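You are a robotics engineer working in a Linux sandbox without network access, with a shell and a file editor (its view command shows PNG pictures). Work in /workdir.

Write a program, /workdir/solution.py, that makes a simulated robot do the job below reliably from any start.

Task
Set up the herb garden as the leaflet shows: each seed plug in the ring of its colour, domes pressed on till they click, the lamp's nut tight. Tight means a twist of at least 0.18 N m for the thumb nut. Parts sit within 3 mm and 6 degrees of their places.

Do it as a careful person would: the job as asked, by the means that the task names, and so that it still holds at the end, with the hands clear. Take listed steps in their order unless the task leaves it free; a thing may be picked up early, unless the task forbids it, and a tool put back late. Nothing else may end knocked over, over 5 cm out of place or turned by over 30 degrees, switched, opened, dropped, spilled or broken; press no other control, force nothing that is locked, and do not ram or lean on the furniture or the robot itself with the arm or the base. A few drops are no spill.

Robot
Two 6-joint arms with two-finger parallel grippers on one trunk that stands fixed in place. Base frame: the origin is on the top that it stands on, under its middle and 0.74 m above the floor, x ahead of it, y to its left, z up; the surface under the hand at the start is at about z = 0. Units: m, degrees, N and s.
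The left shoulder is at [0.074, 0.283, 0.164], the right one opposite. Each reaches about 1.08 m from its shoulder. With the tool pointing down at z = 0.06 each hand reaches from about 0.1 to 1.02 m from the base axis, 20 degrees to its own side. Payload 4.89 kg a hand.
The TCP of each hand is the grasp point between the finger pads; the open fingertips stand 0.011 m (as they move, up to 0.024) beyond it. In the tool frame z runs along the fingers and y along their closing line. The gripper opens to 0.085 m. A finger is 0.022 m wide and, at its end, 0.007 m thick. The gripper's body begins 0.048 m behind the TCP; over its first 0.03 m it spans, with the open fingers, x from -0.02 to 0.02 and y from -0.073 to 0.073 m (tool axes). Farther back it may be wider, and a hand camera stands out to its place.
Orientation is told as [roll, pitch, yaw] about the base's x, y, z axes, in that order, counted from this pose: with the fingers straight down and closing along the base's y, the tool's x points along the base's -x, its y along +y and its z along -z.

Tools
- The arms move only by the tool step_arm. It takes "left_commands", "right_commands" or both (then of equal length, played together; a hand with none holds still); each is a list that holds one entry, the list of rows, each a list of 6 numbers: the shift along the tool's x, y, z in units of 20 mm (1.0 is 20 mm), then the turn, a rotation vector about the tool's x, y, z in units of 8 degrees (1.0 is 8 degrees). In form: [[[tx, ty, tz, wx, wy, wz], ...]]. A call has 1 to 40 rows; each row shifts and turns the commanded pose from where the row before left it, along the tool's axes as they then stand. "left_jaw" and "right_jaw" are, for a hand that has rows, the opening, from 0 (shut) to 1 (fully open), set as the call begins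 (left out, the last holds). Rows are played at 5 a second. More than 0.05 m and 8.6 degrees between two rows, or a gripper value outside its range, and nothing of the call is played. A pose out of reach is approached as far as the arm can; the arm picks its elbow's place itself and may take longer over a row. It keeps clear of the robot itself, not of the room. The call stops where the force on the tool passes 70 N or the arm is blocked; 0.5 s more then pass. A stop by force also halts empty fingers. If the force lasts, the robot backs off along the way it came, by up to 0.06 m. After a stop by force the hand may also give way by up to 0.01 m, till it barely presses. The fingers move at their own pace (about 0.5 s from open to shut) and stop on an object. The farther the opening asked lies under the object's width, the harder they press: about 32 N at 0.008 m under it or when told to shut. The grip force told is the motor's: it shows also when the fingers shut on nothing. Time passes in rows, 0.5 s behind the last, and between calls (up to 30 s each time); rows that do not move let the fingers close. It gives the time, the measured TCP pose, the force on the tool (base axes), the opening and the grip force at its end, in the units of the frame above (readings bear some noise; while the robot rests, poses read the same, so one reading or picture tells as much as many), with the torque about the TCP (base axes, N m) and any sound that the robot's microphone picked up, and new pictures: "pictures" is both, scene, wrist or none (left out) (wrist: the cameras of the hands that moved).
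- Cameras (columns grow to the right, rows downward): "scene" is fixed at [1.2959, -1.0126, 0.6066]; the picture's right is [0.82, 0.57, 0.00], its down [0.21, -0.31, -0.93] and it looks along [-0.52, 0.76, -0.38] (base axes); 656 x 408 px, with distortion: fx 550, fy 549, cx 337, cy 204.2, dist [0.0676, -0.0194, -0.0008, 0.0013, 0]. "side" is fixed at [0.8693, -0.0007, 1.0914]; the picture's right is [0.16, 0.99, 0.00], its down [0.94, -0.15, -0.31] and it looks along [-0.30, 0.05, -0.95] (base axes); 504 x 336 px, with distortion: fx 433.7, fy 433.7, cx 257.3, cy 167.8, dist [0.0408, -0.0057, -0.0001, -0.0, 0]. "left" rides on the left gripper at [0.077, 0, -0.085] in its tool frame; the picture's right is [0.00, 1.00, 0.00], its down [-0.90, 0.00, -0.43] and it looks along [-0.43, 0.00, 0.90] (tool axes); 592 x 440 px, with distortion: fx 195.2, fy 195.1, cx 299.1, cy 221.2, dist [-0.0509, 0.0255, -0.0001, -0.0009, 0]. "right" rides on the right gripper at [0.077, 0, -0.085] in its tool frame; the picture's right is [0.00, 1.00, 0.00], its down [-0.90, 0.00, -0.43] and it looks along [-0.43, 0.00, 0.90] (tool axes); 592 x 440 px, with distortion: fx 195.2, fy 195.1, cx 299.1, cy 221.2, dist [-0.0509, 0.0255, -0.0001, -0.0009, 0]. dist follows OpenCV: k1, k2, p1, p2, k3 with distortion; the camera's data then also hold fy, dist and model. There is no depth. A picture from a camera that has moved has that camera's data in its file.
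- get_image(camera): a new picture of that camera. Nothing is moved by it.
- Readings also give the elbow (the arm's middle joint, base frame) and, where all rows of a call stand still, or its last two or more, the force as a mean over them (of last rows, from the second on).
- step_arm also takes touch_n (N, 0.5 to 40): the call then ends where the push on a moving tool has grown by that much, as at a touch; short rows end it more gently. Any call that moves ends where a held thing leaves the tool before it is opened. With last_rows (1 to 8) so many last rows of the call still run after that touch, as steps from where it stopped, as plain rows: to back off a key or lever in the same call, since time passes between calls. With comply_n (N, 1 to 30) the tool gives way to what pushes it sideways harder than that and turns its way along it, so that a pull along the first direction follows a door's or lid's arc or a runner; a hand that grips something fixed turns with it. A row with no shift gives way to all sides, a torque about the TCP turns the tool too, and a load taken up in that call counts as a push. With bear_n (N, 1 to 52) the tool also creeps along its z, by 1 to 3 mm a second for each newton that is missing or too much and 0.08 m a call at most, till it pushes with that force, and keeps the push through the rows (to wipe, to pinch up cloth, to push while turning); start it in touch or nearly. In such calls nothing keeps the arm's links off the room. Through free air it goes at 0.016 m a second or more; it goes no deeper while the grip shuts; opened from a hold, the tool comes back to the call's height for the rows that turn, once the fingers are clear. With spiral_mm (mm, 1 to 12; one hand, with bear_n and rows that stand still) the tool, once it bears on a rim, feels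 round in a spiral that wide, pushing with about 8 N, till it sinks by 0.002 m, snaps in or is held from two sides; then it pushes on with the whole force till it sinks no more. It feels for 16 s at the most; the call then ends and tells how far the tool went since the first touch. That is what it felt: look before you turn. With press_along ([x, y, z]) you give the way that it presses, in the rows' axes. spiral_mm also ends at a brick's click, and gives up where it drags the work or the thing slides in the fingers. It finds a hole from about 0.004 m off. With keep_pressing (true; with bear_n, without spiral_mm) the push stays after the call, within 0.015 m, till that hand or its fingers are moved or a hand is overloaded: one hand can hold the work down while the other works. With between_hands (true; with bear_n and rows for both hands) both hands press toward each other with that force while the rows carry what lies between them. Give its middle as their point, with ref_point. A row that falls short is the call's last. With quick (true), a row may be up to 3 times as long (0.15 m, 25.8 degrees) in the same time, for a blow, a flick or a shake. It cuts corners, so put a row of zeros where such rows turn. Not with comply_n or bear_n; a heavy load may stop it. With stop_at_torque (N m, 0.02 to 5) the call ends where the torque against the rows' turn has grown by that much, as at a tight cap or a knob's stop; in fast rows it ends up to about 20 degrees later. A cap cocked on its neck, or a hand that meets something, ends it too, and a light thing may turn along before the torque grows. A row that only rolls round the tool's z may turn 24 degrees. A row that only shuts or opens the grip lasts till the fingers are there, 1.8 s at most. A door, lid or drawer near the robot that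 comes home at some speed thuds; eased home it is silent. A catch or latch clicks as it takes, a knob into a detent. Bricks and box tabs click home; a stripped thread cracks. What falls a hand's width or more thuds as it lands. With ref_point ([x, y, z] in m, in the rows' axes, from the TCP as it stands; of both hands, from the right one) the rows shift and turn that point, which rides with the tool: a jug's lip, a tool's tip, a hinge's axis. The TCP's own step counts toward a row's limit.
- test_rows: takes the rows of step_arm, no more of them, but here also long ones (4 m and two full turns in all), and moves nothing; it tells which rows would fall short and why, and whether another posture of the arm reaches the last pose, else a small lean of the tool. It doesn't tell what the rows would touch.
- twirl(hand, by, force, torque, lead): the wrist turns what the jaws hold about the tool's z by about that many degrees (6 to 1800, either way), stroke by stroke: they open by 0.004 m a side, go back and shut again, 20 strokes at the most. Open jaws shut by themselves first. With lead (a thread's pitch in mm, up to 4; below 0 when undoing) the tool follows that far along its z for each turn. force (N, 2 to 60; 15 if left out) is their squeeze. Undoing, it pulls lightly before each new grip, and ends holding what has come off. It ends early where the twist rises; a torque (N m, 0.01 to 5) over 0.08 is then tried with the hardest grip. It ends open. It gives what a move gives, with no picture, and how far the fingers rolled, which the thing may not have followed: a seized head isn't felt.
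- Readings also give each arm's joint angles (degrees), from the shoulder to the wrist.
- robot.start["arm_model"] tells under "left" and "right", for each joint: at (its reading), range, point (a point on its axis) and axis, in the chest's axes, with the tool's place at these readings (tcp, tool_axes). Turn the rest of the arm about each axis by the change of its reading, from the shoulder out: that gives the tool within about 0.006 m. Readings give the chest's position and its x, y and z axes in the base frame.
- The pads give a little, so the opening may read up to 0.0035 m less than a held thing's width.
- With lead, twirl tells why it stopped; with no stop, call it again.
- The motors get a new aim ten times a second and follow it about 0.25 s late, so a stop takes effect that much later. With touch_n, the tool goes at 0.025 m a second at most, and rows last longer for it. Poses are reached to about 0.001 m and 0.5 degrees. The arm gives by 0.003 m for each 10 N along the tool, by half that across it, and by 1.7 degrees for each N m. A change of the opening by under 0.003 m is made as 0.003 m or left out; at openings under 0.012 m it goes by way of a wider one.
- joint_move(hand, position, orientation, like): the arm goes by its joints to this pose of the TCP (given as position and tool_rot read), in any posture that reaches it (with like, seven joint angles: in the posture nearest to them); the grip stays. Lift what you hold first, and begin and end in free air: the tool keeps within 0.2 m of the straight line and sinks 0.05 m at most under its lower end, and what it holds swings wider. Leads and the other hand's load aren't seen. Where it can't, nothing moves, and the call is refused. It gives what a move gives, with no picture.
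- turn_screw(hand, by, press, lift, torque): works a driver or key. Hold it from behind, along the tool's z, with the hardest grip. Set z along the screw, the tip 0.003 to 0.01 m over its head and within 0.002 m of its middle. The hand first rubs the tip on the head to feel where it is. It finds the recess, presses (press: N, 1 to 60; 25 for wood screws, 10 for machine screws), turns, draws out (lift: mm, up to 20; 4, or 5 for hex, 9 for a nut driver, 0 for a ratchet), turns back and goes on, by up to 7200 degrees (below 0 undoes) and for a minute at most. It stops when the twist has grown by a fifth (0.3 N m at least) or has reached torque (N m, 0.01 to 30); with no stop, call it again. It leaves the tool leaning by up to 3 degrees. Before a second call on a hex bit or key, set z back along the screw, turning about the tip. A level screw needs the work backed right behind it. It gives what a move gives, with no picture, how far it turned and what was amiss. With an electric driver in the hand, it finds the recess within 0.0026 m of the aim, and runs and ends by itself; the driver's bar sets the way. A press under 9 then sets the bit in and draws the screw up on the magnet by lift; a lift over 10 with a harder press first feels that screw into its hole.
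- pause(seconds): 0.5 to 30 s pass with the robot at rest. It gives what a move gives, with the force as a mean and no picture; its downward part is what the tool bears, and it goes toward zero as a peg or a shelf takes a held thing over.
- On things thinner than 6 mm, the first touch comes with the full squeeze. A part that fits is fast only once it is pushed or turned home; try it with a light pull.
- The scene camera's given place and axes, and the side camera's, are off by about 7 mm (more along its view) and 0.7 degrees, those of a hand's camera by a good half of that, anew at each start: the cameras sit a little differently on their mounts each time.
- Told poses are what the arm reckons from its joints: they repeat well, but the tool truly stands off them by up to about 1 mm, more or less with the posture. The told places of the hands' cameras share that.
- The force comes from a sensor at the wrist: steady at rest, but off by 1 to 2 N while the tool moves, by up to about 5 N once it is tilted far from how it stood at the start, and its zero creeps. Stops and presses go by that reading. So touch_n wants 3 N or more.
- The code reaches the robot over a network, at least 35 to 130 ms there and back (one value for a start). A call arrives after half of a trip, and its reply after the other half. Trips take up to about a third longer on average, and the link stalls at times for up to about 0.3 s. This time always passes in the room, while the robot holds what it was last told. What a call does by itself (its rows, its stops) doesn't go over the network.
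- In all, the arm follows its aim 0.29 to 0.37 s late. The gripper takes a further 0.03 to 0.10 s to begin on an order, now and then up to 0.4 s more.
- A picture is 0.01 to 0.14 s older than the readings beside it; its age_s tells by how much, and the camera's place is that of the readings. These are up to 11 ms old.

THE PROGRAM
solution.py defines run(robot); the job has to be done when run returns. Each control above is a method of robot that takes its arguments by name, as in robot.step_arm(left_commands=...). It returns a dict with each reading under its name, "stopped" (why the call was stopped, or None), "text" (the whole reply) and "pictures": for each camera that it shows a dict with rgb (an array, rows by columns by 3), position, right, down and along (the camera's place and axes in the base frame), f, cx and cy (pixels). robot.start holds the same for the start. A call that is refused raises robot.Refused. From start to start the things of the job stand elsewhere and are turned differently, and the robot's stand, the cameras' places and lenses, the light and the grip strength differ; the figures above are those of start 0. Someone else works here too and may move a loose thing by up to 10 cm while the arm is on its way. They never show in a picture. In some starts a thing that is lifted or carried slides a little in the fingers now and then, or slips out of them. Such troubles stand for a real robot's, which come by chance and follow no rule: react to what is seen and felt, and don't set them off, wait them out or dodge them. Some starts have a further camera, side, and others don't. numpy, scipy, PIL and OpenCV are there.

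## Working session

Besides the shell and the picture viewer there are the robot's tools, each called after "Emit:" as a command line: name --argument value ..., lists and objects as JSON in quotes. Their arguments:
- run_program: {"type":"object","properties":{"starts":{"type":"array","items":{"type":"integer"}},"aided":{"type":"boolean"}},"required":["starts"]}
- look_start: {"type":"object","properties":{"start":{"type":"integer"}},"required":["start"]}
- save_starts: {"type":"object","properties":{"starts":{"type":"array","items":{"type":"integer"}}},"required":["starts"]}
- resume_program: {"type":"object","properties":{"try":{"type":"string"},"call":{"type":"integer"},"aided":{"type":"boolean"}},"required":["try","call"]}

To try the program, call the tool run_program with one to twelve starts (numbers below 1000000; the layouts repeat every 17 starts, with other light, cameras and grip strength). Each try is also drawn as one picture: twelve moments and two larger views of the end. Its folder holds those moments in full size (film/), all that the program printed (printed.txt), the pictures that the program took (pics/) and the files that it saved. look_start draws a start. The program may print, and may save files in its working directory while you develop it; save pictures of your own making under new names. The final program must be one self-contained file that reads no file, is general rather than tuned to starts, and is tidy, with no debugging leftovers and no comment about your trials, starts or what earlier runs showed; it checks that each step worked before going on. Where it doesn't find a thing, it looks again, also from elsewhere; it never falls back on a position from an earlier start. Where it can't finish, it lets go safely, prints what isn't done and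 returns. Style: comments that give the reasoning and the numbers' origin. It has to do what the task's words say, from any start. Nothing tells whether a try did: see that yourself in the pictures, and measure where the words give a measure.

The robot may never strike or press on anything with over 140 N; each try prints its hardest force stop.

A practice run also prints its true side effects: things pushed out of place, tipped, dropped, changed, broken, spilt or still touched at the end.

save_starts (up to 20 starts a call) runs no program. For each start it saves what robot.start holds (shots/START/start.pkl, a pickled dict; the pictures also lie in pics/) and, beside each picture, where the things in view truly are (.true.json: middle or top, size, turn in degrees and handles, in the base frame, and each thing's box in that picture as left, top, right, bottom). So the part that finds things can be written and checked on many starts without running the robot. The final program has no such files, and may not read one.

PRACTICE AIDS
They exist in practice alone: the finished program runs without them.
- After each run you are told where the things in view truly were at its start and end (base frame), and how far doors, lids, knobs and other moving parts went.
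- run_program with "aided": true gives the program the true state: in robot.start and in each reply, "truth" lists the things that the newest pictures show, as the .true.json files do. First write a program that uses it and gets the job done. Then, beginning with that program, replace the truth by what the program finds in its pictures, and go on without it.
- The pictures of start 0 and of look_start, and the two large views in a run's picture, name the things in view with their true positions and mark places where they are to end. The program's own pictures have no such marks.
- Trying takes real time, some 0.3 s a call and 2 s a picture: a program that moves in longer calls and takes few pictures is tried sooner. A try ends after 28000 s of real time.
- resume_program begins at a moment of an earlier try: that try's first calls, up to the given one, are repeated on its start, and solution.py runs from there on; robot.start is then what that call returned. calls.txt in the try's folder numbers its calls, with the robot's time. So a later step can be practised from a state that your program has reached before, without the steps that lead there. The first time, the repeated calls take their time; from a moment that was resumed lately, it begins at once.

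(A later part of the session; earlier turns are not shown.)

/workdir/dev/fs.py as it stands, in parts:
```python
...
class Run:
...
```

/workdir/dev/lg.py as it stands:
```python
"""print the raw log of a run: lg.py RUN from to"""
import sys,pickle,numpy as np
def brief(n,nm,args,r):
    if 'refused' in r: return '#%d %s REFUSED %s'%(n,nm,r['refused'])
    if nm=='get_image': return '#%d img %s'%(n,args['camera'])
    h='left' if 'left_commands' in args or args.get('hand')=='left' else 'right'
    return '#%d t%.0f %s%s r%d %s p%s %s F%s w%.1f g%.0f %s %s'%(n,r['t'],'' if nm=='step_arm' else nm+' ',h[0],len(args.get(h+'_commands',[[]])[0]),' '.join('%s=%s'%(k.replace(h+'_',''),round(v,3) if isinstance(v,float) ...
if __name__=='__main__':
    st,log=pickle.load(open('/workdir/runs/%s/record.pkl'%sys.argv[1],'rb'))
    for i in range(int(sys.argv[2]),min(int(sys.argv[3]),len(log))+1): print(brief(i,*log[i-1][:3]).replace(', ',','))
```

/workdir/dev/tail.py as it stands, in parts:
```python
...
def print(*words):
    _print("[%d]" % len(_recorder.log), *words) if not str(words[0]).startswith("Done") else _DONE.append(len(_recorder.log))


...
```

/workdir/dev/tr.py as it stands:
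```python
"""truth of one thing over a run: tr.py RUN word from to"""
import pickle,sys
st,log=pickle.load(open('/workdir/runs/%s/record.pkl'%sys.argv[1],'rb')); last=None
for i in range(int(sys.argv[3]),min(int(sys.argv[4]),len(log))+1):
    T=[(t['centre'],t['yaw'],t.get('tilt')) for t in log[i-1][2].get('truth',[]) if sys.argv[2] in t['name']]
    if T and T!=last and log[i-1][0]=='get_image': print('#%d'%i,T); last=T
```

Emit:
run_program --starts '[1016,1024,1027,1028,1029,1030,1031,1032]' --aided true

```text
start 1016: the program ran to its end; ended at 1285 s after 503 calls; force stops 0; side effects: none; picture: runs/025_start1016/film.png
truly, at the start (base frame, m): herb tank middle [0.5, -0.055, 0.038], turned -36.0 degrees; planting deck middle [0.396, -0.374, 0.016], turned 92.0 degrees; net basket middle [0.496, -0.461, 0.035], turned 92.0 degrees; basil seed plug middle [0.56, 0.314, 0.04], turned 93.0 degrees; net basket middle [0.493, -0.371, 0.035], turned 92.0 degrees; chive seed plug middle [0.566, 0.179, 0.04], turned 93.0 degrees; net basket middle [0.491, -0.282, 0.035], turned 92.0 degrees; catnip seed plug middle [0.563, 0.246, 0.04], turned 93.0 degrees; lamp post middle [0.491, 0.276, 0.022], turned -177.0 degrees; grow lamp middle [0.391, 0.271, 0.019], turned 93.0 degrees; clear dome middle [0.572, -0.458, 0.023], turned 92.0 degrees; clear dome middle [0.569, -0.369, 0.023], turned 92.0 degrees; clear dome middle [0.566, -0.279, 0.023], turned 92.0 degrees; thumb nut middle [0.557, 0.379, 0.013], turned 93.0 degrees; herb garden tray middle [0.469, 0.275, 0.009], turned 93.0 degrees; herb garden tray middle [0.471, -0.372, 0.008], turned 92.0 degrees
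truly, at the end (base frame, m): herb tank middle [0.5, -0.055, 0.038], turned -36.0 degrees; planting deck middle [0.452, -0.152, 0.05], turned -26.0 degrees; net basket middle [0.496, -0.461, 0.035], turned 92.0 degrees; basil seed plug middle [0.56, 0.314, 0.04], turned 93.0 degrees; net basket middle [0.493, -0.371, 0.035], turned 92.0 degrees; chive seed plug middle [0.566, 0.179, 0.04], turned 93.0 degrees; net basket middle [0.491, -0.282, 0.035], turned 92.0 degrees; catnip seed plug middle [0.563, 0.246, 0.04], turned 93.0 degrees; lamp post middle [0.491, 0.276, 0.022], turned -177.0 degrees; grow lamp middle [0.391, 0.271, 0.019], turned 93.0 degrees; clear dome middle [0.572, -0.458, 0.023], turned 92.0 degrees; clear dome middle [0.569, -0.369, 0.023], turned 92.0 degrees; clear dome middle [0.566, -0.279, 0.023], turned 92.0 degrees; thumb nut middle [0.557, 0.379, 0.013], turned 93.0 degrees; herb garden tray middle [0.469, 0.275, 0.009], turned 93.0 degrees; herb garden tray middle [0.471, -0.372, 0.008], turned 92.0 degrees
[45] The leaflet has to be taken again: the right hand has met something.
[56] The deck has to be tried again: the deck is not in the fingers.
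[138] The deck has to be tried again: no deck was found.
[208] The deck has to be tried again: no deck was found.
[278] The deck has to be tried again: no deck was found.
[348] The deck has to be tried again: no deck was found.
[418] The deck has to be tried again: no deck was found.
[488] The deck has to be tried again: no deck was found.
[488] Gave up: the deck could not be fitted.
[503] Not done: deck, green basket, purple basket, orange basket, green plug, purple plug, orange plug, green dome, purple dome, orange dome, post, lamp, thumb nut.
[503] calls 503 cpu 140 wall 1043
[503] steps ended at []

start 1024: the program ran to its end; ended at 1069 s after 491 calls; force stops 0; side effects: none; picture: runs/025_start1024/film.png
truly, at the start (base frame, m): herb tank middle [0.532, -0.114, 0.038], turned -158.0 degrees; planting deck middle [0.453, -0.406, 0.016], turned 83.0 degrees; net basket middle [0.538, -0.507, 0.035], turned 83.0 degrees; basil seed plug middle [0.634, 0.264, 0.04], turned 88.0 degrees; net basket middle [0.55, -0.418, 0.035], turned 83.0 degrees; chive seed plug middle [0.628, 0.129, 0.04], turned 88.0 degrees; net basket middle [0.561, -0.33, 0.035], turned 83.0 degrees; catnip seed plug middle [0.631, 0.196, 0.04], turned 88.0 degrees; lamp post middle [0.562, 0.232, 0.022], turned 178.0 degrees; grow lamp middle [0.462, 0.236, 0.019], turned 88.0 degrees; clear dome middle [0.614, -0.517, 0.023], turned 83.0 degrees; clear dome middle [0.625, -0.428, 0.023], turned 83.0 degrees; clear dome middle [0.636, -0.339, 0.023], turned 83.0 degrees; thumb nut middle [0.636, 0.329, 0.013], turned 88.0 degrees; herb garden tray middle [0.54, 0.233, 0.009], turned 88.0 degrees; herb garden tray middle [0.528, -0.416, 0.008], turned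 83.0 degrees
truly, at the end (base frame, m): herb tank middle [0.532, -0.114, 0.038], turned -158.0 degrees; planting deck middle [0.527, -0.102, 0.079], turned -158.0 degrees; net basket middle [0.529, -0.107, 0.074], turned 150.0 degrees; basil seed plug middle [0.604, -0.077, 0.083], turned 62.0 degrees; net basket middle [0.604, -0.077, 0.074], turned 119.0 degrees; chive seed plug middle [0.528, -0.107, 0.083], turned 84.0 degrees; net basket middle [0.456, -0.138, 0.074], turned 103.0 degrees; catnip seed plug middle [0.456, -0.138, 0.083], turned 47.0 degrees; lamp post middle [0.55, 0.223, 0.018], turned 15.0 degrees; grow lamp middle [0.457, 0.234, 0.019], turned 92.0 degrees; clear dome middle [0.456, -0.138, 0.116], turned 134.0 degrees; clear dome middle [0.604, -0.077, 0.116], turned 121.0 degrees; clear dome middle [0.529, -0.107, 0.116], turned 121.0 degrees; thumb nut middle [0.637, 0.329, 0.013], turned 88.0 degrees; herb garden tray middle [0.528, -0.416, 0.008], turned 83.0 degrees; green shorts middle [0.286, -0.712, 0.036], its own corners (two of the hem, then the upper outer ends) [[0.246, -0.76, 0.005], [0.356, -0.741, 0.005], [0.373, -0.763, 0.03], [0.243, -0.803, 0.009]], the middle of its top edge [0.371, -0.72, 0.049], 19% lying open
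[145] test drop of the orange plug 0.09 0
[146]    # 146 ['heard: thud']
[148] The orange plug has to be tried again: the orange plug is not in the fingers.
[242] test drop of the post 0.08 0
[245] The post has to be tried again: the post is not in the fingers.
[258] The post has to be tried again: the post does not look as it should.
[276] The post has to be tried again: the left hand has met something.
[289] The post has to be tried again: the post was not where it had been seen.
[299] The post has to be tried again: the left hand has met something.
[349] The post has to be tried again: the left hand has met something.
[486] The post has to be tried again: the post does not go in.
[490] Gave up: the post could not be fitted.
[491] Not done: post, lamp, thumb nut.
[491] calls 491 cpu 173 wall 1268
[491] steps ended at [54, 70, 86, 102, 119, 135, 170, 191, 211, 230]

start 1027: the program ran to its end; ended at 909 s after 337 calls; force stops 0; side effects: none; picture: runs/025_start1027/film.png
truly, at the start (base frame, m): herb tank middle [0.548, -0.097, 0.038], turned 16.0 degrees; planting deck middle [0.44, -0.395, 0.016], turned 85.0 degrees; net basket middle [0.529, -0.492, 0.035], turned 85.0 degrees; basil seed plug middle [0.618, 0.212, 0.04], turned 84.0 degrees; net basket middle [0.536, -0.402, 0.035], turned 85.0 degrees; chive seed plug middle [0.604, 0.077, 0.04], turned 84.0 degrees; net basket middle [0.544, -0.313, 0.035], turned 85.0 degrees; catnip seed plug middle [0.611, 0.144, 0.04], turned 84.0 degrees; lamp post middle [0.545, 0.185, 0.022], turned 174.0 degrees; grow lamp middle [0.445, 0.195, 0.019], turned 84.0 degrees; clear dome middle [0.605, -0.498, 0.023], turned 85.0 degrees; clear dome middle [0.612, -0.409, 0.023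], turned 85.0 degrees; clear dome middle [0.619, -0.319, 0.023], turned 85.0 degrees; thumb nut middle [0.625, 0.276, 0.013], turned 84.0 degrees; herb garden tray middle [0.515, -0.401, 0.008], turned 85.0 degrees; herb garden tray middle [0.523, 0.186, 0.009], turned 84.0 degrees
truly, at the end (base frame, m): herb tank middle [0.548, -0.097, 0.038], turned 16.0 degrees; planting deck middle [0.552, -0.108, 0.079], turned 15.0 degrees; net basket middle [0.551, -0.102, 0.074], turned 125.0 degrees; basil seed plug middle [0.473, -0.122, 0.083], turned 59.0 degrees; net basket middle [0.473, -0.123, 0.074], turned 119.0 degrees; chive seed plug middle [0.551, -0.102, 0.083], turned 69.0 degrees; net basket middle [0.627, -0.08, 0.074], turned 109.0 degrees; catnip seed plug middle [0.627, -0.08, 0.083], turned 73.0 degrees; lamp post middle [0.534, -0.045, 0.139], turned 16.0 degrees; grow lamp middle [0.542, -0.076, 0.228], turned 15.0 degrees; clear dome middle [0.551, -0.102, 0.116], turned 130.0 degrees; clear dome middle [0.473, -0.123, 0.116], turned 114.0 degrees; clear dome middle [0.627, -0.08, 0.116], turned 99.0 degrees; thumb nut middle [0.534, -0.046, 0.246], turned 36.0 degrees; herb garden tray middle [0.515, -0.401, 0.008], turned 85.0 degrees
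[244] test drop of the post 0.12 0
[245]    # 245 ['heard: thud']
[247] The post has to be tried again: the post is not in the fingers.
[337] The herb garden is set up.
[337] calls 337 cpu 71 wall 1030
[337] steps ended at [66, 82, 99, 115, 133, 151, 168, 190, 209, 232, 282, 300, 323]

start 1028: the program ran to its end; ended at 1385 s after 649 calls; force stops 0; side effects: herbs post on the floor; picture: runs/025_start1028/film.png
truly, at the start (base frame, m): herb tank middle [0.549, -0.111, 0.038], turned -172.0 degrees; planting deck middle [0.451, -0.407, 0.016], turned 84.0 degrees; net basket middle [0.539, -0.505, 0.035], turned 84.0 degrees; basil seed plug middle [0.628, 0.237, 0.04], turned 94.0 degrees; net basket middle [0.548, -0.416, 0.035], turned 84.0 degrees; chive seed plug middle [0.637, 0.102, 0.04], turned 94.0 degrees; net basket middle [0.557, -0.327, 0.035], turned 84.0 degrees; catnip seed plug middle [0.633, 0.169, 0.04], turned 94.0 degrees; lamp post middle [0.561, 0.198, 0.022], turned -176.0 degrees; grow lamp middle [0.46, 0.191, 0.019], turned 94.0 degrees; clear dome middle [0.615, -0.512, 0.023], turned 84.0 degrees; clear dome middle [0.624, -0.423, 0.023], turned 84.0 degrees; clear dome middle [0.632, -0.334, 0.023], turned 84.0 degrees; thumb nut middle [0.624, 0.302, 0.013], turned 94.0 degrees; herb garden tray middle [0.539, 0.196, 0.009], turned 94.0 degrees; herb garden tray middle [0.526, -0.414, 0.008], turned 84.0 degrees
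truly, at the end (base frame, m): herb tank middle [0.563, 0.402, 0.053], turned -156.0 degrees; planting deck middle [0.555, 0.422, 0.09], turned -156.0 degrees; net basket middle [0.558, 0.416, 0.086], turned 160.0 degrees; basil seed plug middle [0.631, 0.45, 0.095], turned 36.0 degrees; net basket middle [0.631, 0.448, 0.086], turned 107.0 degrees; chive seed plug middle [0.557, 0.419, 0.095], turned 87.0 degrees; net basket middle [0.485, 0.384, 0.087], turned 123.0 degrees; catnip seed plug middle [0.484, 0.387, 0.096], turned 92.0 degrees; lamp post middle [1.006, 0.084, -0.733], turned -146.0 degrees; grow lamp middle [0.445, 0.217, 0.033], turned 99.0 degrees; clear dome middle [0.481, 0.393, 0.128], turned 154.0 degrees; clear dome middle [0.628, 0.457, 0.127], turned 110.0 degrees; clear dome middle [0.555, 0.425, 0.128], turned 127.0 degrees; thumb nut middle [0.634, 0.293, 0.013], turned 88.0 degrees; herb garden tray middle [0.526, -0.414, 0.008], turned 84.0 degrees
[242] test drop of the post 0.06 15
[243]    # 243 ['heard: thud']
[245] The post has to be tried again: the post is not in the fingers.
[379] The post has to be tried again: the post does not go in.
[507] The post has to be tried again: the post does not go in.
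[620] The post has to be tried again: the tank is not to be seen.
[622]    # 622 ['heard: thud, thud, thud']
[622] Gave up: the post is not in the fingers.
[623]    # 623 ['heard: thud']
[649] Not done: post, lamp, thumb nut.
[649] calls 649 cpu 275 wall 1886
[649] steps ended at [65, 81, 97, 114, 131, 148, 164, 192, 213, 232]

start 1029: the program ran to its end; ended at 908 s after 319 calls; force stops 0; side effects: none; picture: runs/025_start1029/film.png
truly, at the start (base frame, m): herb tank middle [0.506, -0.037, 0.038], turned 158.0 degrees; planting deck middle [0.45, -0.315, 0.016], turned 87.0 degrees; net basket middle [0.543, -0.409, 0.035], turned 87.0 degrees; basil seed plug middle [0.621, 0.304, 0.04], turned 84.0 degrees; net basket middle [0.547, -0.32, 0.035], turned 87.0 degrees; chive seed plug middle [0.606, 0.17, 0.04], turned 84.0 degrees; net basket middle [0.551, -0.23, 0.035], turned 87.0 degrees; catnip seed plug middle [0.613, 0.237, 0.04], turned 84.0 degrees; lamp post middle [0.547, 0.277, 0.022], turned 174.0 degrees; grow lamp middle [0.447, 0.288, 0.019], turned 84.0 degrees; clear dome middle [0.619, -0.413, 0.023], turned 87.0 degrees; clear dome middle [0.623, -0.323, 0.023], turned 87.0 degrees; clear dome middle [0.627, -0.234, 0.023], turned 87.0 degrees; thumb nut middle [0.628, 0.369, 0.013], turned 84.0 degrees; herb garden tray middle [0.525, -0.319, 0.008], turned 87.0 degrees; herb garden tray middle [0.525, 0.279, 0.009], turned 84.0 degrees
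truly, at the end (base frame, m): herb tank middle [0.506, -0.037, 0.038], turned 157.0 degrees; planting deck middle [0.511, -0.026, 0.079], turned 157.0 degrees; net basket middle [0.584, -0.062, 0.074], turned 123.0 degrees; basil seed plug middle [0.583, -0.062, 0.083], turned 41.0 degrees; net basket middle [0.51, -0.031, 0.074], turned 109.0 degrees; chive seed plug middle [0.51, -0.031, 0.083], turned 62.0 degrees; net basket middle [0.436, 0.0, 0.074], turned 112.0 degrees; catnip seed plug middle [0.437, 0.0, 0.083], turned 46.0 degrees; lamp post middle [0.485, -0.087, 0.139], turned 157.0 degrees; grow lamp middle [0.499, -0.057, 0.228], turned 156.0 degrees; clear dome middle [0.584, -0.062, 0.116], turned 128.0 degrees; clear dome middle [0.51, -0.031, 0.116], turned 124.0 degrees; clear dome middle [0.436, 0.0, 0.116], turned 112.0 degrees; thumb nut middle [0.486, -0.086, 0.246], turned 8.0 degrees; green shorts middle [0.286, -0.612, 0.036], its own corners (two of the hem, then the upper outer ends) [[0.246, -0.66, 0.005], [0.356, -0.641, 0.005], [0.373, -0.663, 0.03], [0.243, -0.703, 0.009]], the middle of its top edge [0.371, -0.62, 0.049], 19% lying open; clothes basket middle [0.295, -0.61, 0.043], turned 90.0 degrees
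[236] test drop of the post 0.15 -20
[237]    # 237 ['heard: thud']
[239] The post has to be tried again: the post is not in the fingers.
[319] The herb garden is set up.
[319] calls 319 cpu 79 wall 1041
[319] steps ended at [66, 82, 98, 114, 132, 148, 164, 185, 205, 226, 261, 279, 304]

start 1030: the program ran to its end; ended at 885 s after 331 calls; force stops 0; side effects: none; picture: runs/025_start1030/film.png
truly, at the start (base frame, m): herb tank middle [0.544, -0.144, 0.038], turned -12.0 degrees; planting deck middle [0.441, -0.403, 0.016], turned 85.0 degrees; net basket middle [0.53, -0.5, 0.035], turned 85.0 degrees; basil seed plug middle [0.626, 0.239, 0.04], turned 87.0 degrees; net basket middle [0.538, -0.411, 0.035], turned 85.0 degrees; chive seed plug middle [0.619, 0.104, 0.04], turned 87.0 degrees; net basket middle [0.545, -0.322, 0.035], turned 85.0 degrees; catnip seed plug middle [0.622, 0.171, 0.04], turned 87.0 degrees; lamp post middle [0.554, 0.208, 0.022], turned 177.0 degrees; grow lamp middle [0.454, 0.213, 0.019], turned 87.0 degrees; clear dome middle [0.606, -0.507, 0.023], turned 85.0 degrees; clear dome middle [0.613, -0.417, 0.023], turned 85.0 degrees; clear dome middle [0.621, -0.328, 0.023], turned 85.0 degrees; thumb nut middle [0.629, 0.304, 0.013], turned 87.0 degrees; herb garden tray middle [0.516, -0.409, 0.008], turned 85.0 degrees; herb garden tray middle [0.532, 0.208, 0.009], turned 87.0 degrees
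truly, at the end (base frame, m): herb tank middle [0.544, -0.144, 0.038], turned -12.0 degrees; planting deck middle [0.542, -0.156, 0.079], turned -12.0 degrees; net basket middle [0.544, -0.15, 0.074], turned 122.0 degrees; basil seed plug middle [0.466, -0.133, 0.083], turned 41.0 degrees; net basket middle [0.466, -0.133, 0.074], turned 119.0 degrees; chive seed plug middle [0.544, -0.15, 0.083], turned 60.0 degrees; net basket middle [0.623, -0.167, 0.074], turned 100.0 degrees; catnip seed plug middle [0.622, -0.168, 0.083], turned 60.0 degrees; lamp post middle [0.555, -0.091, 0.139], turned -12.0 degrees; grow lamp middle [0.548, -0.123, 0.228], turned -14.0 degrees; clear dome middle [0.623, -0.167, 0.116], turned 116.0 degrees; clear dome middle [0.466, -0.133, 0.116], turned 133.0 degrees; clear dome middle [0.544, -0.15, 0.116], turned 104.0 degrees; thumb nut middle [0.555, -0.092, 0.246], turned 27.0 degrees; herb garden leaflet middle [0.198, -0.095, 0.133], turned 98.0 degrees; herb garden tray middle [0.516, -0.409, 0.008], turned 85.0 degrees
[56] test drop of the deck 0.1 0
[57]    # 57 ['heard: thud']
[59] The deck has to be tried again: the deck is not in the fingers.
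[331] The herb garden is set up.
[331] calls 331 cpu 76 wall 1000
[331] steps ended at [85, 101, 119, 138, 155, 171, 189, 212, 232, 256, 277, 294, 317]

start 1031: the program ran to its end; ended at 960 s after 356 calls; force stops 0; side effects: none; picture: runs/025_start1031/film.png
truly, at the start (base frame, m): herb tank middle [0.53, -0.131, 0.038], turned -154.0 degrees; planting deck middle [0.442, -0.414, 0.016], turned 88.0 degrees; net basket middle [0.535, -0.507, 0.035], turned 88.0 degrees; basil seed plug middle [0.606, 0.276, 0.04], turned 98.0 degrees; net basket middle [0.539, -0.417, 0.035], turned 88.0 degrees; chive seed plug middle [0.626, 0.143, 0.04], turned 98.0 degrees; net basket middle [0.542, -0.328, 0.035], turned 88.0 degrees; catnip seed plug middle [0.616, 0.209, 0.04], turned 98.0 degrees; lamp post middle [0.542, 0.232, 0.022], turned -172.0 degrees; grow lamp middle [0.443, 0.216, 0.019], turned 98.0 degrees; clear dome middle [0.611, -0.51, 0.023], turned 88.0 degrees; clear dome middle [0.615, -0.42, 0.023], turned 88.0 degrees; clear dome middle [0.618, -0.33, 0.023], turned 88.0 degrees; thumb nut middle [0.597, 0.34, 0.013], turned 98.0 degrees; herb garden tray middle [0.52, 0.228, 0.009], turned 98.0 degrees; herb garden tray middle [0.517, -0.416, 0.008], turned 88.0 degrees
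truly, at the end (base frame, m): herb tank middle [0.53, -0.131, 0.038], turned -154.0 degrees; planting deck middle [0.526, -0.121, 0.079], turned -153.0 degrees; net basket middle [0.529, -0.126, 0.074], turned 121.0 degrees; basil seed plug middle [0.601, -0.091, 0.083], turned 66.0 degrees; net basket middle [0.6, -0.09, 0.074], turned 117.0 degrees; chive seed plug middle [0.529, -0.126, 0.083], turned 79.0 degrees; net basket middle [0.458, -0.161, 0.074], turned 99.0 degrees; catnip seed plug middle [0.458, -0.161, 0.083], turned 67.0 degrees; lamp post middle [0.554, -0.18, 0.139], turned 26.0 degrees; grow lamp middle [0.539, -0.151, 0.228], turned -154.0 degrees; clear dome middle [0.529, -0.126, 0.116], turned 128.0 degrees; clear dome middle [0.6, -0.09, 0.116], turned 86.0 degrees; clear dome middle [0.458, -0.161, 0.116], turned 119.0 degrees; thumb nut middle [0.553, -0.179, 0.246], turned 29.0 degrees; herb garden tray middle [0.517, -0.416, 0.008], turned 88.0 degrees; herb garden leaflet middle [0.202, -0.075, 0.133], turned 101.0 degrees
[56] test drop of the deck 0.13 0
[57]    # 57 ['heard: thud']
[59] The deck has to be tried again: the deck is not in the fingers.
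[263] test drop of the post 0.1 0
[264]    # 264 ['heard: thud']
[266] The post has to be tried again: the post is not in the fingers.
[356] The herb garden is set up.
[356] calls 356 cpu 81 wall 1100
[356] steps ended at [81, 97, 115, 133, 150, 166, 182, 212, 233, 253, 299, 317, 342]

start 1032: the program ran to its end; ended at 950 s after 349 calls; force stops 0; side effects: none; picture: runs/025_start1032/film.png
truly, at the start (base frame, m): herb tank middle [0.482, -0.095, 0.038], turned 12.0 degrees; planting deck middle [0.391, -0.354, 0.016], turned 87.0 degrees; net basket middle [0.483, -0.448, 0.035], turned 87.0 degrees; basil seed plug middle [0.571, 0.278, 0.04], turned 96.0 degrees; net basket middle [0.488, -0.358, 0.035], turned 87.0 degrees; chive seed plug middle [0.586, 0.143, 0.04], turned 96.0 degrees; net basket middle [0.492, -0.269, 0.035], turned 87.0 degrees; catnip seed plug middle [0.579, 0.21, 0.04], turned 96.0 degrees; lamp post middle [0.505, 0.236, 0.022], turned -174.0 degrees; grow lamp middle [0.406, 0.225, 0.019], turned 96.0 degrees; clear dome middle [0.559, -0.452, 0.023], turned 87.0 degrees; clear dome middle [0.564, -0.362, 0.023], turned 87.0 degrees; clear dome middle [0.568, -0.273, 0.023], turned 87.0 degrees; thumb nut middle [0.565, 0.342, 0.013], turned 96.0 degrees; herb garden tray middle [0.484, 0.233, 0.009], turned 96.0 degrees; herb garden tray middle [0.466, -0.357, 0.008], turned 87.0 degrees
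truly, at the end (base frame, m): herb tank middle [0.482, -0.095, 0.038], turned 12.0 degrees; planting deck middle [0.485, -0.106, 0.079], turned 12.0 degrees; net basket middle [0.563, -0.083, 0.074], turned 82.0 degrees; basil seed plug middle [0.407, -0.117, 0.083], turned 50.0 degrees; net basket middle [0.407, -0.117, 0.074], turned 127.0 degrees; chive seed plug middle [0.485, -0.1, 0.083], turned 77.0 degrees; net basket middle [0.485, -0.1, 0.074], turned 113.0 degrees; catnip seed plug middle [0.563, -0.083, 0.083], turned 72.0 degrees; lamp post middle [0.471, -0.042, 0.139], turned 12.0 degrees; grow lamp middle [0.478, -0.074, 0.228], turned 11.0 degrees; clear dome middle [0.563, -0.083, 0.116], turned 85.0 degrees; clear dome middle [0.407, -0.117, 0.116], turned 129.0 degrees; clear dome middle [0.485, -0.1, 0.116], turned 114.0 degrees; thumb nut middle [0.472, -0.043, 0.246], turned 34.0 degrees; herb garden leaflet middle [0.159, -0.066, 0.133], turned 90.0 degrees; herb garden tray middle [0.466, -0.357, 0.008], turned 87.0 degrees
[27] Looking from elsewhere: the right arm can't get there.
[36] Looking from elsewhere: the right arm can't get there.
[263] test drop of the lamp 0.1 0
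[266] The lamp has to be tried again: the lamp is not in the fingers.
[302] test drop of the nut 0.12 0
[303]    # 303 ['heard: thud']
[305] The thumb nut has to be tried again: the nut is not in the fingers.
[349] The herb garden is set up.
[349] calls 349 cpu 87 wall 1052
[349] steps ended at [73, 91, 110, 126, 143, 159, 175, 194, 214, 233, 254, 291, 334]
```

```bash
cd /workdir/dev && python3 fs.py 025_start1028 245 283 | grep -v "forget_moved\|follow_garden" | cut -c1-165 | sed 's/stopped in row/stop/' | head -60; python3 tr.py 025_start1028 post 245 649 | cut -c1-60 | awk 'NR%4==1' | tr '\n' ' '
```

```text
#245 t560 l r1  p[559.1,237.2,94.9] [-0.8,51.2,92.4] F[-0.2,1.1,-1.8] w0.0 g30  
#246 t562 l r3 jaw=1.0 p[559.1,237.2,94.9] [-0.8,51.2,92.4] F[-0.2,1.4,-1.7] w85.1 g0  
#247 t568 l r29 jaw=1.0 p[602.0,156.0,239.5] [0.2,0.0,0.0] F[0.2,0.7,0.3] w85.1 g0  
#249 t571 l r7 jaw=1.0 p[601.4,237.1,239.8] [0.2,-0.1,0.0] F[1.2,-0.4,0.1] w85.1 g0  
     fit[940] take_stock v[248, 250] 0.88 post (519.7 90.0 14.2) yaw 43.7 tilt 89.7 moved [0.1, -1.5, -2.7] err [1.9, 0.5, -8.3] true yaw 94 tilt 87
     fit[941] take_stock v[248, 250] 0.88 post (519.7 90.0 14.1) yaw 44.2 tilt 89.7 moved [0.1, -1.5, -2.7] err [1.9, 0.5, -8.3] true yaw 94 tilt 87
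     fit[942] take_stock v[248, 250] 0.68 post (579.6 285.9 14.6) yaw 89.7 tilt 90.2 moved [0.1, -1.6, -3.0] err [-4.6, -20.7, -8.7] true yaw 94 tilt 87
     fit[943] take_stock v[248, 250] 0.68 post (579.6 285.9 14.6) yaw 90.5 tilt 90.2 moved [0.1, -1.6, -3.0] err [-4.6, -20.7, -8.7] true yaw 94 tilt 87
#251 t577 l r24 jaw=0.282 p[579.9,287.1,124.9] [0.2,47.5,73.2] F[0.2,1.0,-1.3] w24.5 g0  
     fit[946] measure v[252] 0.99 post (518.9 88.7 13.8) yaw 78.4 tilt 89.5 moved [-1.4, -1.1, 0.2] err [0.5, -0.6, -8.1] true yaw 94 tilt 87
#253 t580 l r8  p[563.0,236.9,58.6] [0.2,47.5,73.2] F[0.1,1.4,-1.3] w24.5 g0  
     fit[948] measure v[252, 254] 0.98 post (519.0 88.6 15.0) yaw 88.1 tilt 89.2 moved [0.0, -0.0, 1.6] err [0.5, -0.6, -6.5] true yaw 94 tilt 87
#255 t582 l r3  p[563.2,236.8,60.5] [0.7,47.2,73.6] F[-0.4,1.6,-1.8] w24.5 g0  
#256 t583 l r3  p[563.2,236.8,60.5] [0.7,47.2,73.6] F[-0.2,1.5,-1.6] w24.5 g0  
#257 t584 l r3  p[562.8,235.8,61.2] [0.7,47.2,73.6] F[-0.1,1.6,-2.1] w24.5 g0  
#258 t587 l r12 touch_n=4 p[563.1,235.8,31.6] [0.4,47.0,73.7] F[0.0,1.5,-1.7] w24.5 g0  
#259 t589 l r4 jaw=0.0 p[563.1,235.8,31.6] [0.5,47.0,73.8] F[-0.4,1.4,-0.8] w14.0 g39  
#260 t598 l r38  p[543.8,-167.9,251.7] [-0.2,-42.3,8.5] F[-0.3,0.1,1.1] w14.0 g39  
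     fit[949] trial v[261] 0.81 post (561.6 -164.6 98.1) yaw 8.5 tilt 1.4 moved [0.8, 0.0, 0.2] err [5.1, 1.1, 2.5] true yaw 9 tilt 5
     fit[1101] trial v[261] 0.85 post (547.5 -167.5 89.2) yaw 8.4 tilt 4.4 moved [-0.3, -0.2, -0.0] err [2.1, 0.7, -6.6] true yaw 9 tilt 5
     fit[1120] seat v[261] 0.97 socket (548.2 -98.1 0.0) yaw -171.6 tilt 0.0 moved [-1.9, -0.8, -0.0]
#262 t602 l r5  p[543.8,-165.6,234.7] [-0.8,-41.0,8.9] F[0.2,-0.1,0.5] w14.0 g39  
     fit[1121] trial v[263] 0.81 post (558.9 -163.9 80.7) yaw 8.6 tilt 0.3 moved [0.1, -0.1, 0.0] err [5.3, 0.9, 2.2] true yaw 9 tilt 3
     fit[1154] trial v[263] 0.85 post (553.4 -164.8 87.5) yaw 8.6 tilt 0.4 moved [0.2, -0.2, -0.0] err [-0.4, -0.0, 9.0] true yaw 9 tilt 3
     fit[1292] seat v[261, 263] 0.61 socket (548.3 -98.1 0.0) yaw -171.7 tilt 0.0 moved [-1.6, -0.6, -0.0]
#264 t606 l r3  p[543.8,-165.6,234.7] [-0.8,-41.0,8.9] F[0.1,0.0,0.5] w14.0 g39  
#265 t608 l r25 touch_n=4 p[543.4,-165.8,229.2] [-0.8,-40.7,8.9] F[-0.6,0.1,0.7] w14.0 g38 stop 5 (left hand): the force on the tool changed  
#266 t609 l r3 bear_n=6.5 p[543.1,-165.6,229.0] [-0.8,-40.8,8.9] F[-0.9,0.1,4.8] w14.0 g39  
#267 t610 l r2  p[543.4,-165.2,232.2] [-0.8,-41.0,8.9] F[0.1,0.5,0.5] w14.0 g39  
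#268 t612 l r5  p[545.3,-163.9,253.6] [-0.8,-40.9,8.4] F[0.0,-0.1,-0.1] w14.0 g39  
     fit[1293] trial v[269] 0.81 post (560.0 -162.1 99.6) yaw 8.1 tilt 0.3 moved [-0.1, 0.0, 0.0] err [4.6, 0.5, 2.1] true yaw 8 tilt 3
     fit[1326] trial v[269] 0.83 post (554.6 -163.0 106.4) yaw 8.1 tilt 0.4 moved [0.0, -0.1, -0.0] err [-1.1, -0.4, 8.9] true yaw 8 tilt 3
     fit[1464] seat v[269] 0.97 socket (547.9 -97.8 0.0) yaw -171.6 tilt 0.0 moved [-1.9, -0.6, -0.0]
#270 t617 l r5  p[543.3,-164.4,234.9] [-0.8,-40.9,8.4] F[0.0,0.1,0.6] w14.0 g39  
     fit[1465] trial v[271] 0.82 post (557.9 -162.7 80.9) yaw 8.1 tilt 0.3 moved [-0.1, -0.0, 0.0] err [4.5, 0.9, 2.4] true yaw 8 tilt 3
     fit[1498] trial v[271] 0.84 post (552.5 -163.6 87.7) yaw 8.2 tilt 0.4 moved [0.1, -0.2, -0.0] err [-1.2, 0.1, 9.2] true yaw 8 tilt 3
     fit[1636] seat v[269, 271] 0.61 socket (548.0 -97.8 0.0) yaw -171.7 tilt 0.0 moved [-1.3, -0.4, -0.0]
#272 t621 l r25 touch_n=4 p[543.6,-164.3,229.9] [-0.8,-40.9,8.4] F[0.1,0.1,0.5] w14.0 g39 stop 4 (left hand): the force on the tool changed  
#273 t622 l r3 bear_n=6.6 p[542.8,-164.7,228.3] [-1.0,-40.7,8.5] F[-1.5,-0.7,3.4] w14.0 g39  
#274 t624 l r23 touch_n=4 p[543.5,-164.6,215.1] [-1.0,-40.6,8.5] F[-0.1,-0.1,1.7] w14.0 g39 stop 8 (left hand): the force on the tool changed  
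#275 t626 l r3 bear_n=6.6 p[543.5,-164.7,215.0] [-1.0,-40.6,8.5] F[0.3,0.1,5.6] w14.0 g39  
#276 t627 l r17 touch_n=4 p[543.6,-164.7,214.9] [-1.0,-40.6,8.5] F[0.1,0.1,2.1] w14.0 g39 stop 3 (left hand): the force on the tool changed  
#277 t628 l r3 bear_n=15.6 p[543.6,-164.7,214.7] [-1.1,-40.7,8.5] F[0.5,1.4,15.3] w14.0 g39  
#278 t629 l r3  p[543.4,-164.9,227.9] [-1.0,-40.6,9.0] F[0.2,-0.2,0.5] w14.0 g40  
#279 t631 l r5  p[544.6,-164.1,253.3] [-1.0,-40.6,9.0] F[0.0,0.3,-0.2] w14.0 g39  
     fit[1637] trial v[280] 0.82 post (557.4 -162.9 99.2) yaw 8.5 tilt 0.4 moved [-0.3, -0.0, -0.0] err [5.3, 1.2, 2.7] true yaw 9 tilt 3
     fit[1670] trial v[280] 0.83 post (552.0 -163.8 106.0) yaw 8.6 tilt 0.3 moved [-0.2, -0.2, -0.0] err [-0.4, 0.3, 9.5] true yaw 9 tilt 3
     fit[1808] seat v[280] 0.90 socket (548.1 -97.8 0.0) yaw -171.6 tilt 0.0 moved [-1.8, -0.5, -0.0]
#281 t636 l r5  p[543.8,-164.8,234.7] [-0.8,-41.1,8.8] F[0.3,0.1,0.6] w14.0 g39  
     fit[1809] trial v[282] 0.82 post (557.7 -163.1 80.7) yaw 8.5 tilt 0.2 moved [-0.1, -0.1, 0.0] err [4.7, 0.6, 2.2] true yaw 9 tilt 3
     fit[1842] trial v[282] 0.84 post (552.3 -164.0 87.5) yaw 8.5 tilt 0.2 moved [0.0, -0.2, -0.0] err [-1.0, -0.3, 9.0] true yaw 9 tilt 3
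     fit[1980] seat v[280, 282] 0.61 socket (548.3 -97.8 0.0) yaw -171.7 tilt 0.0 moved [-1.5, -0.2, -0.0]
#283 t640 l r3  p[544.4,-165.7,234.2] [-0.8,-41.1,8.8] F[0.8,-0.4,0.7] w14.0 g39  
#248 [([0.551, 0.198, 0.023], 94.0, 87)] #271 [([0.553, -0.164, 0.192], 8.0, 3)] #296 [([0.553, -0.165, 0.192], 8.0, 3)] #318 [([0.554, -0.164, 0.192], 8.0, 2)] #334 [([0.554, -0.165, 0.192], 8.0, 3)] #352 [([0.555, -0.164, 0.192], 8.0, 3)] #369 [([0.555, -0.165, 0.192], 8.0, 2)] #400 [([0.559, -0.164, 0.212], 9.0, 5)] #416 [([0.558, -0.164, 0.217], 9.0, 8)] #438 [([0.559, -0.163, 0.227], 9.0, 8)] #457 [([0.556, -0.163, 0.227], 8.0, 3)] #477 [([0.556, -0.164, 0.227], 9.0, 3)] #497 [([0.556, -0.164, 0.227], 8.0, 4)] #523 [([0.558, -0.164, 0.205], 8.0, 1)] #543 [([0.559, -0.164, 0.213], 8.0, 1)] #564 [([0.562, -0.162, 0.215], 8.0, 1)] #585 [([0.562, -0.162, 0.218], 8.0, 3)] #609 [([0.625, -0.108, 0.262], 0.0, 17)] #625 [([1.006, 0.084, -0.733], -146.0, 90)] 
```

```bash
cd /workdir/dev && python3 lg.py 025_start1028 594 610 | cut -c1-130| grep -v img; python3 fs.py 025_start1024 245 280 | grep -v "forget_moved\|follow_garden\| r3  p" | cut -c1-150 | sed 's/stopped in row/stop/' | head -40; python3 fs.py 025_start1028 250 250 940,948 2.5 >/dev/null
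```

```text
#594 t1238 l r5  p[550.5,-163.6,250.5] [-1.8,-40.1,9.4] F[0.5,0.3,1.8] w14.0 g39  
#596 t1243 l r3  p[550.2,-160.9,250.9] [-1.8,-40.1,9.4] F[0.4,-0.2,1.3] w14.0 g39  
#597 t1247 l r25 touch_n=4 p[549.5,-161.2,215.8] [-2.2,-40.1,9.6] F[0.6,-1.5,0.7] w14.0 g38 stopped in row 17 (left hand): the for
#598 t1248 l r3 bear_n=7.3 p[549.0,-160.9,216.3] [-2.3,-40.4,9.7] F[0.4,-1.3,6.4] w14.0 g39  
#599 t1249 l r11 touch_n=4 p[549.3,-161.0,215.9] [-2.4,-40.1,9.7] F[0.3,-0.2,0.3] w14.0 g39 stopped in row 3 (left hand): the forc
#600 t1250 l r3 bear_n=16.3 p[549.0,-160.6,204.6] [-2.8,-40.2,10.0] F[0.0,-1.3,2.8] w14.0 g39  
#601 t1252 l r7 touch_n=4 p[549.1,-161.2,202.3] [-2.6,-40.2,9.8] F[0.7,-0.6,1.9] w14.0 g39 stopped in row 3 (left hand): the force
#602 t1253 l r3 bear_n=16.3 p[548.8,-161.5,200.6] [-2.4,-40.3,9.7] F[-1.8,-1.6,11.5] w14.0 g39  
#603 t1254 l r5 touch_n=4 p[548.7,-161.5,200.5] [-2.4,-40.4,9.7] F[-1.5,-2.0,2.4] w14.0 g39 stopped in row 3 (left hand): the forc
#604 t1255 l r3 bear_n=16.3 p[548.5,-161.5,200.3] [-2.4,-40.4,9.7] F[-0.7,-3.6,14.6] w14.0 g39  
#605 t1257 l r4  p[549.8,-160.8,243.4] [-2.0,-40.1,9.5] F[0.7,0.2,-10.9] w14.4 g39  
#606 t1259 l r5  p[552.1,-163.1,270.0] [-1.6,-39.9,9.7] F[0.7,0.6,-11.5] w14.4 g39  
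#608 t1266 l r15  p[628.7,-108.1,299.2] [0.2,0.4,0.1] F[0.5,0.9,-12.6] w14.0 g39  
#610 t1273 l r19  p[564.3,-32.3,301.0] [0.5,-0.3,80.2] F[0.8,0.4,-12.4] w14.0 g39  
#245 t554 l r1  p[562.4,271.5,114.1] [-2.4,36.8,86.4] F[-0.1,-2.5,0.6] w0.0 g26  
#246 t556 l r3 jaw=1.0 p[562.3,271.5,114.8] [-2.4,36.8,86.0] F[0.1,-2.4,1.3] w85.1 g0  
#247 t562 l r26 jaw=1.0 p[600.6,194.2,240.5] [0.0,-0.3,-0.1] F[0.8,0.0,-0.4] w85.1 g0  
#249 t564 l r7 jaw=1.0 p[601.2,274.4,240.8] [0.0,-0.3,-0.1] F[0.2,-0.4,0.3] w85.1 g0  
     fit[949] take_stock v[248, 250] 0.76 post (577.2 122.8 26.4) yaw -166.7 tilt 90.8 moved [-0.3, -2.0, 13.2] err [3.1, 1.3, 1.8] true yaw 12 tilt 9
     fit[950] take_stock v[248, 250] 0.62 post (530.2 322.2 23.8) yaw 13.3 tilt 89.3 moved [-0.3, -2.1, 13.8] err [8.2, -20.2, 2.1] true yaw 12 tilt 9
#251 t572 l r29 jaw=0.376 p[528.9,330.1,119.5] [0.1,36.9,103.3] F[-0.1,-2.3,1.7] w32.0 g0  
     fit[954] measure v[252] 0.62 post (574.2 124.4 30.6) yaw -166.9 tilt 92.6 moved [-2.6, 1.5, 0.5] err [0.5, 2.8, 2.4] true yaw 12 tilt 93
#253 t575 l r8  p[539.4,271.7,71.2] [0.3,38.6,103.3] F[0.0,-2.2,0.5] w32.0 g0  
     fit[956] measure v[252, 254] 0.19 post (573.9 124.6 33.1) yaw -167.0 tilt 94.4 moved [-0.1, 0.1, -1.0] err [0.4, 2.9, 1.3] true yaw 12 tilt 93
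#255 t582 l r31 jaw=1.0 p[587.4,194.7,240.4] [-0.1,0.1,-0.1] F[0.3,1.0,-0.3] w85.1 g0  
#257 t584 l r7 jaw=1.0 p[588.3,274.7,240.2] [-0.1,0.1,-0.1] F[0.6,0.6,0.1] w85.1 g0  
     fit[961] take_stock v[256, 258] 0.70 post (577.4 122.8 24.0) yaw -166.6 tilt 90.7 moved [-0.3, -2.8, 11.1] err [3.1, 1.2, -0.4] true yaw 12 tilt 
     fit[962] take_stock v[256, 258] 0.63 post (530.2 322.1 21.7) yaw 13.3 tilt 89.4 moved [-0.3, -3.0, 11.7] err [8.3, -20.4, -0.1] true yaw 12 tilt 
#259 t592 l r29 jaw=0.376 p[528.5,330.1,116.9] [0.5,36.9,103.8] F[-0.1,-1.6,1.4] w32.0 g0  
     fit[966] measure v[260] 0.60 post (574.7 124.8 29.8) yaw -166.9 tilt 92.9 moved [-2.1, 2.0, 1.5] err [0.9, 3.2, 1.1] true yaw 12 tilt 93
#261 t595 l r8  p[540.0,271.7,70.6] [0.6,38.7,103.2] F[0.0,-2.1,1.6] w32.0 g0  
     fit[968] measure v[260, 262] 0.42 post (574.1 125.1 32.9) yaw -167.1 tilt 95.4 moved [-0.3, 0.1, -1.8] err [0.6, 3.2, -0.7] true yaw 12 tilt 93
#264 t600 l r17 touch_n=4 p[539.8,272.8,32.1] [1.2,41.5,103.7] F[0.2,-3.0,1.0] w32.0 g0  
#265 t602 l r4 jaw=0.0 p[539.7,272.8,31.8] [1.2,41.4,103.7] F[-0.4,-3.2,1.2] w26.0 g33  
#266 t611 l r40  p[544.7,-127.5,311.3] [-13.0,-52.2,-51.1] F[0.1,-2.5,0.5] w25.5 g32  
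#267 t614 l r10  p[546.6,-152.3,251.4] [0.1,-54.0,-67.9] F[0.1,-3.7,1.1] w25.5 g33  
     fit[969] trial v[268] 0.66 post (551.8 -161.1 100.3) yaw 22.1 tilt 1.2 moved [0.5, 0.9, -0.1] err [1.1, 1.5, 2.7] true yaw -133 tilt 3
     fit[1003] trial v[268] 0.75 post (549.5 -154.7 105.6) yaw 21.8 tilt 1.2 moved [1.2, -0.3, -0.0] err [-1.3, 7.9, 8.1] true yaw -133 tilt 3
     fit[1140] seat v[268] 0.24 socket (529.3 -103.2 0.0) yaw -157.5 tilt 0.0 moved [0.0, 0.0, 0.0]
#269 t619 l r5  p[548.2,-152.3,231.8] [0.0,-55.2,-67.4] F[0.1,-3.5,0.7] w25.5 g33  
     fit[1141] trial v[270] 0.61 post (554.5 -163.7 80.9) yaw 22.4 tilt 0.2 moved [0.2, 0.2, 0.0] err [1.2, 1.0, 2.4] true yaw -132 tilt 4
     fit[1175] trial v[270] 0.76 post (550.7 -153.2 86.0) yaw 22.3 tilt 1.7 moved [0.5, -0.0, -0.1] err [-1.7, 8.5, 7.5] true yaw -132 tilt 4
     fit[1312] seat v[268, 270] 0.00 socket (528.7 -102.7 0.0) yaw -157.3 tilt 0.0 moved [0.0, 0.0, 0.0]
#274 t627 l r25 touch_n=4 p[550.6,-159.3,228.7] [-0.1,-57.3,-67.3] F[-0.2,-3.5,2.5] w25.5 g32 stop 3 (left hand): the force on the tool chan
#275 t628 l r3 bear_n=18.6 p[550.5,-159.3,228.7] [-0.2,-57.3,-66.9] F[-2.3,-1.8,18.2] w25.5 g33  
#276 t629 l r2  p[550.1,-159.0,228.6] [0.1,-57.7,-67.3] F[-1.9,-2.5,21.4] w25.5 g32  
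#277 t638 l r40  p[541.0,266.6,269.3] [2.4,38.1,105.0] F[-0.6,-2.1,1.0] w25.5 g32  
#278 t640 l r7  p[541.5,267.6,129.4] [2.4,38.1,105.0] F[0.5,-2.1,1.2] w25.5 g33  
#279 t642 l r5  p[541.4,267.6,39.8] [2.0,38.4,104.7] F[0.1,-1.9,1.0] w25.5 g33  
#280 t644 l r11 touch_n=4 p[540.9,267.8,32.8] [2.0,38.5,104.8] F[-1.4,-2.2,1.6] w25.5 g33 stop 5 (left hand): the force on the tool changed 
```

View /workdir/tmp/a.png

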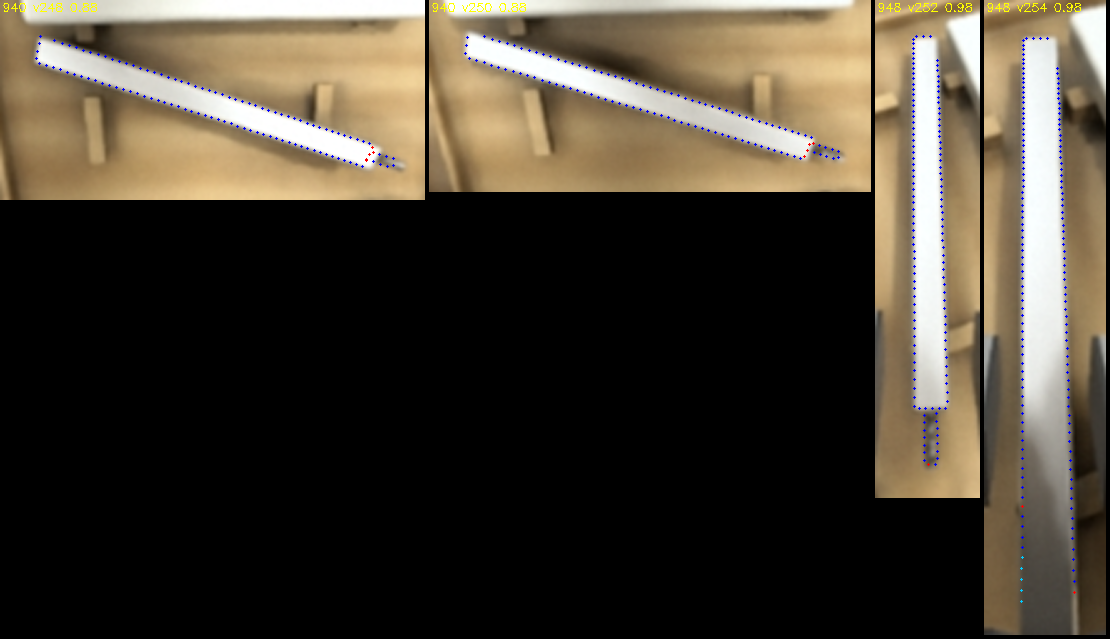

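```bash
cd /workdir/dev && python3 lg.py 025_start1016 41 46 | cut -c1-130; python3 lg.py 025_start1016 55 58 | cut -c1-170; python3 tr.py 025_start1016 deck 56 140; python3 - <<'EOF'
from fs import *
r=Run('025_start1016'); ns=[n for n in sorted(r.R.files) if n>56][:6]; print(ns)
ims=[cv2.imread(r.R.files[n]) for n in ns[:4]]
cv2.imwrite('../tmp/a.png',np.vstack([np.hstack(ims[:2]),np.hstack(ims[2:])]))
EOF
```

```text
#41 t117 r r5  p[120.8,-22.3,265.6] [-29.8,0.0,92.2] F[-1.0,-0.3,-0.4] w2.8 g26  
#42 t119 r r6  p[168.3,-9.8,267.1] [-29.8,0.0,90.3] F[-2.1,-0.2,-2.4] w2.8 g27  
#43 t121 r r7  p[167.9,-9.1,258.4] [-30.7,-0.3,90.1] F[0.4,-5.0,26.9] w3.2 g26  
#44 t123 r r3 jaw=0.588 p[168.1,-9.0,258.8] [-30.4,-0.3,90.1] F[-0.8,0.0,-0.3] w50.8 g0  
#45 t126 r r4  p[130.9,-9.5,310.6] [-30.0,0.0,90.1] F[-0.3,-0.3,-1.0] w50.8 g0  
#46 t130 r r19  p[400.1,-180.4,417.5] [0.3,-0.1,89.8] F[-0.4,0.8,0.4] w50.8 g0  
#55 t150 r r4 jaw=0.0 p[388.8,-375.4,37.1] [0.0,0.3,2.7] F[-1.2,0.9,2.2] w54.0 g31  
#56 t156 r r31  p[452.4,-127.6,132.1] [0.0,0.1,-122.1] F[-0.1,-0.9,0.9] w0.0 g23 stopped in row 28 (right hand): the held thing left the tool 
#57 t158 r r3 jaw=1.0 p[452.3,-127.5,132.0] [0.0,0.1,-122.2] F[-0.2,-0.9,0.9] w85.2 g0  
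#58 t165 r r30 jaw=1.0 p[489.2,-174.0,239.6] [0.1,0.0,-0.1] F[-0.9,0.2,1.1] w85.2 g0  
#59 [([0.452, -0.152, 0.05], -26.0, 44)]
[59, 61, 63, 65, 67, 69]
```

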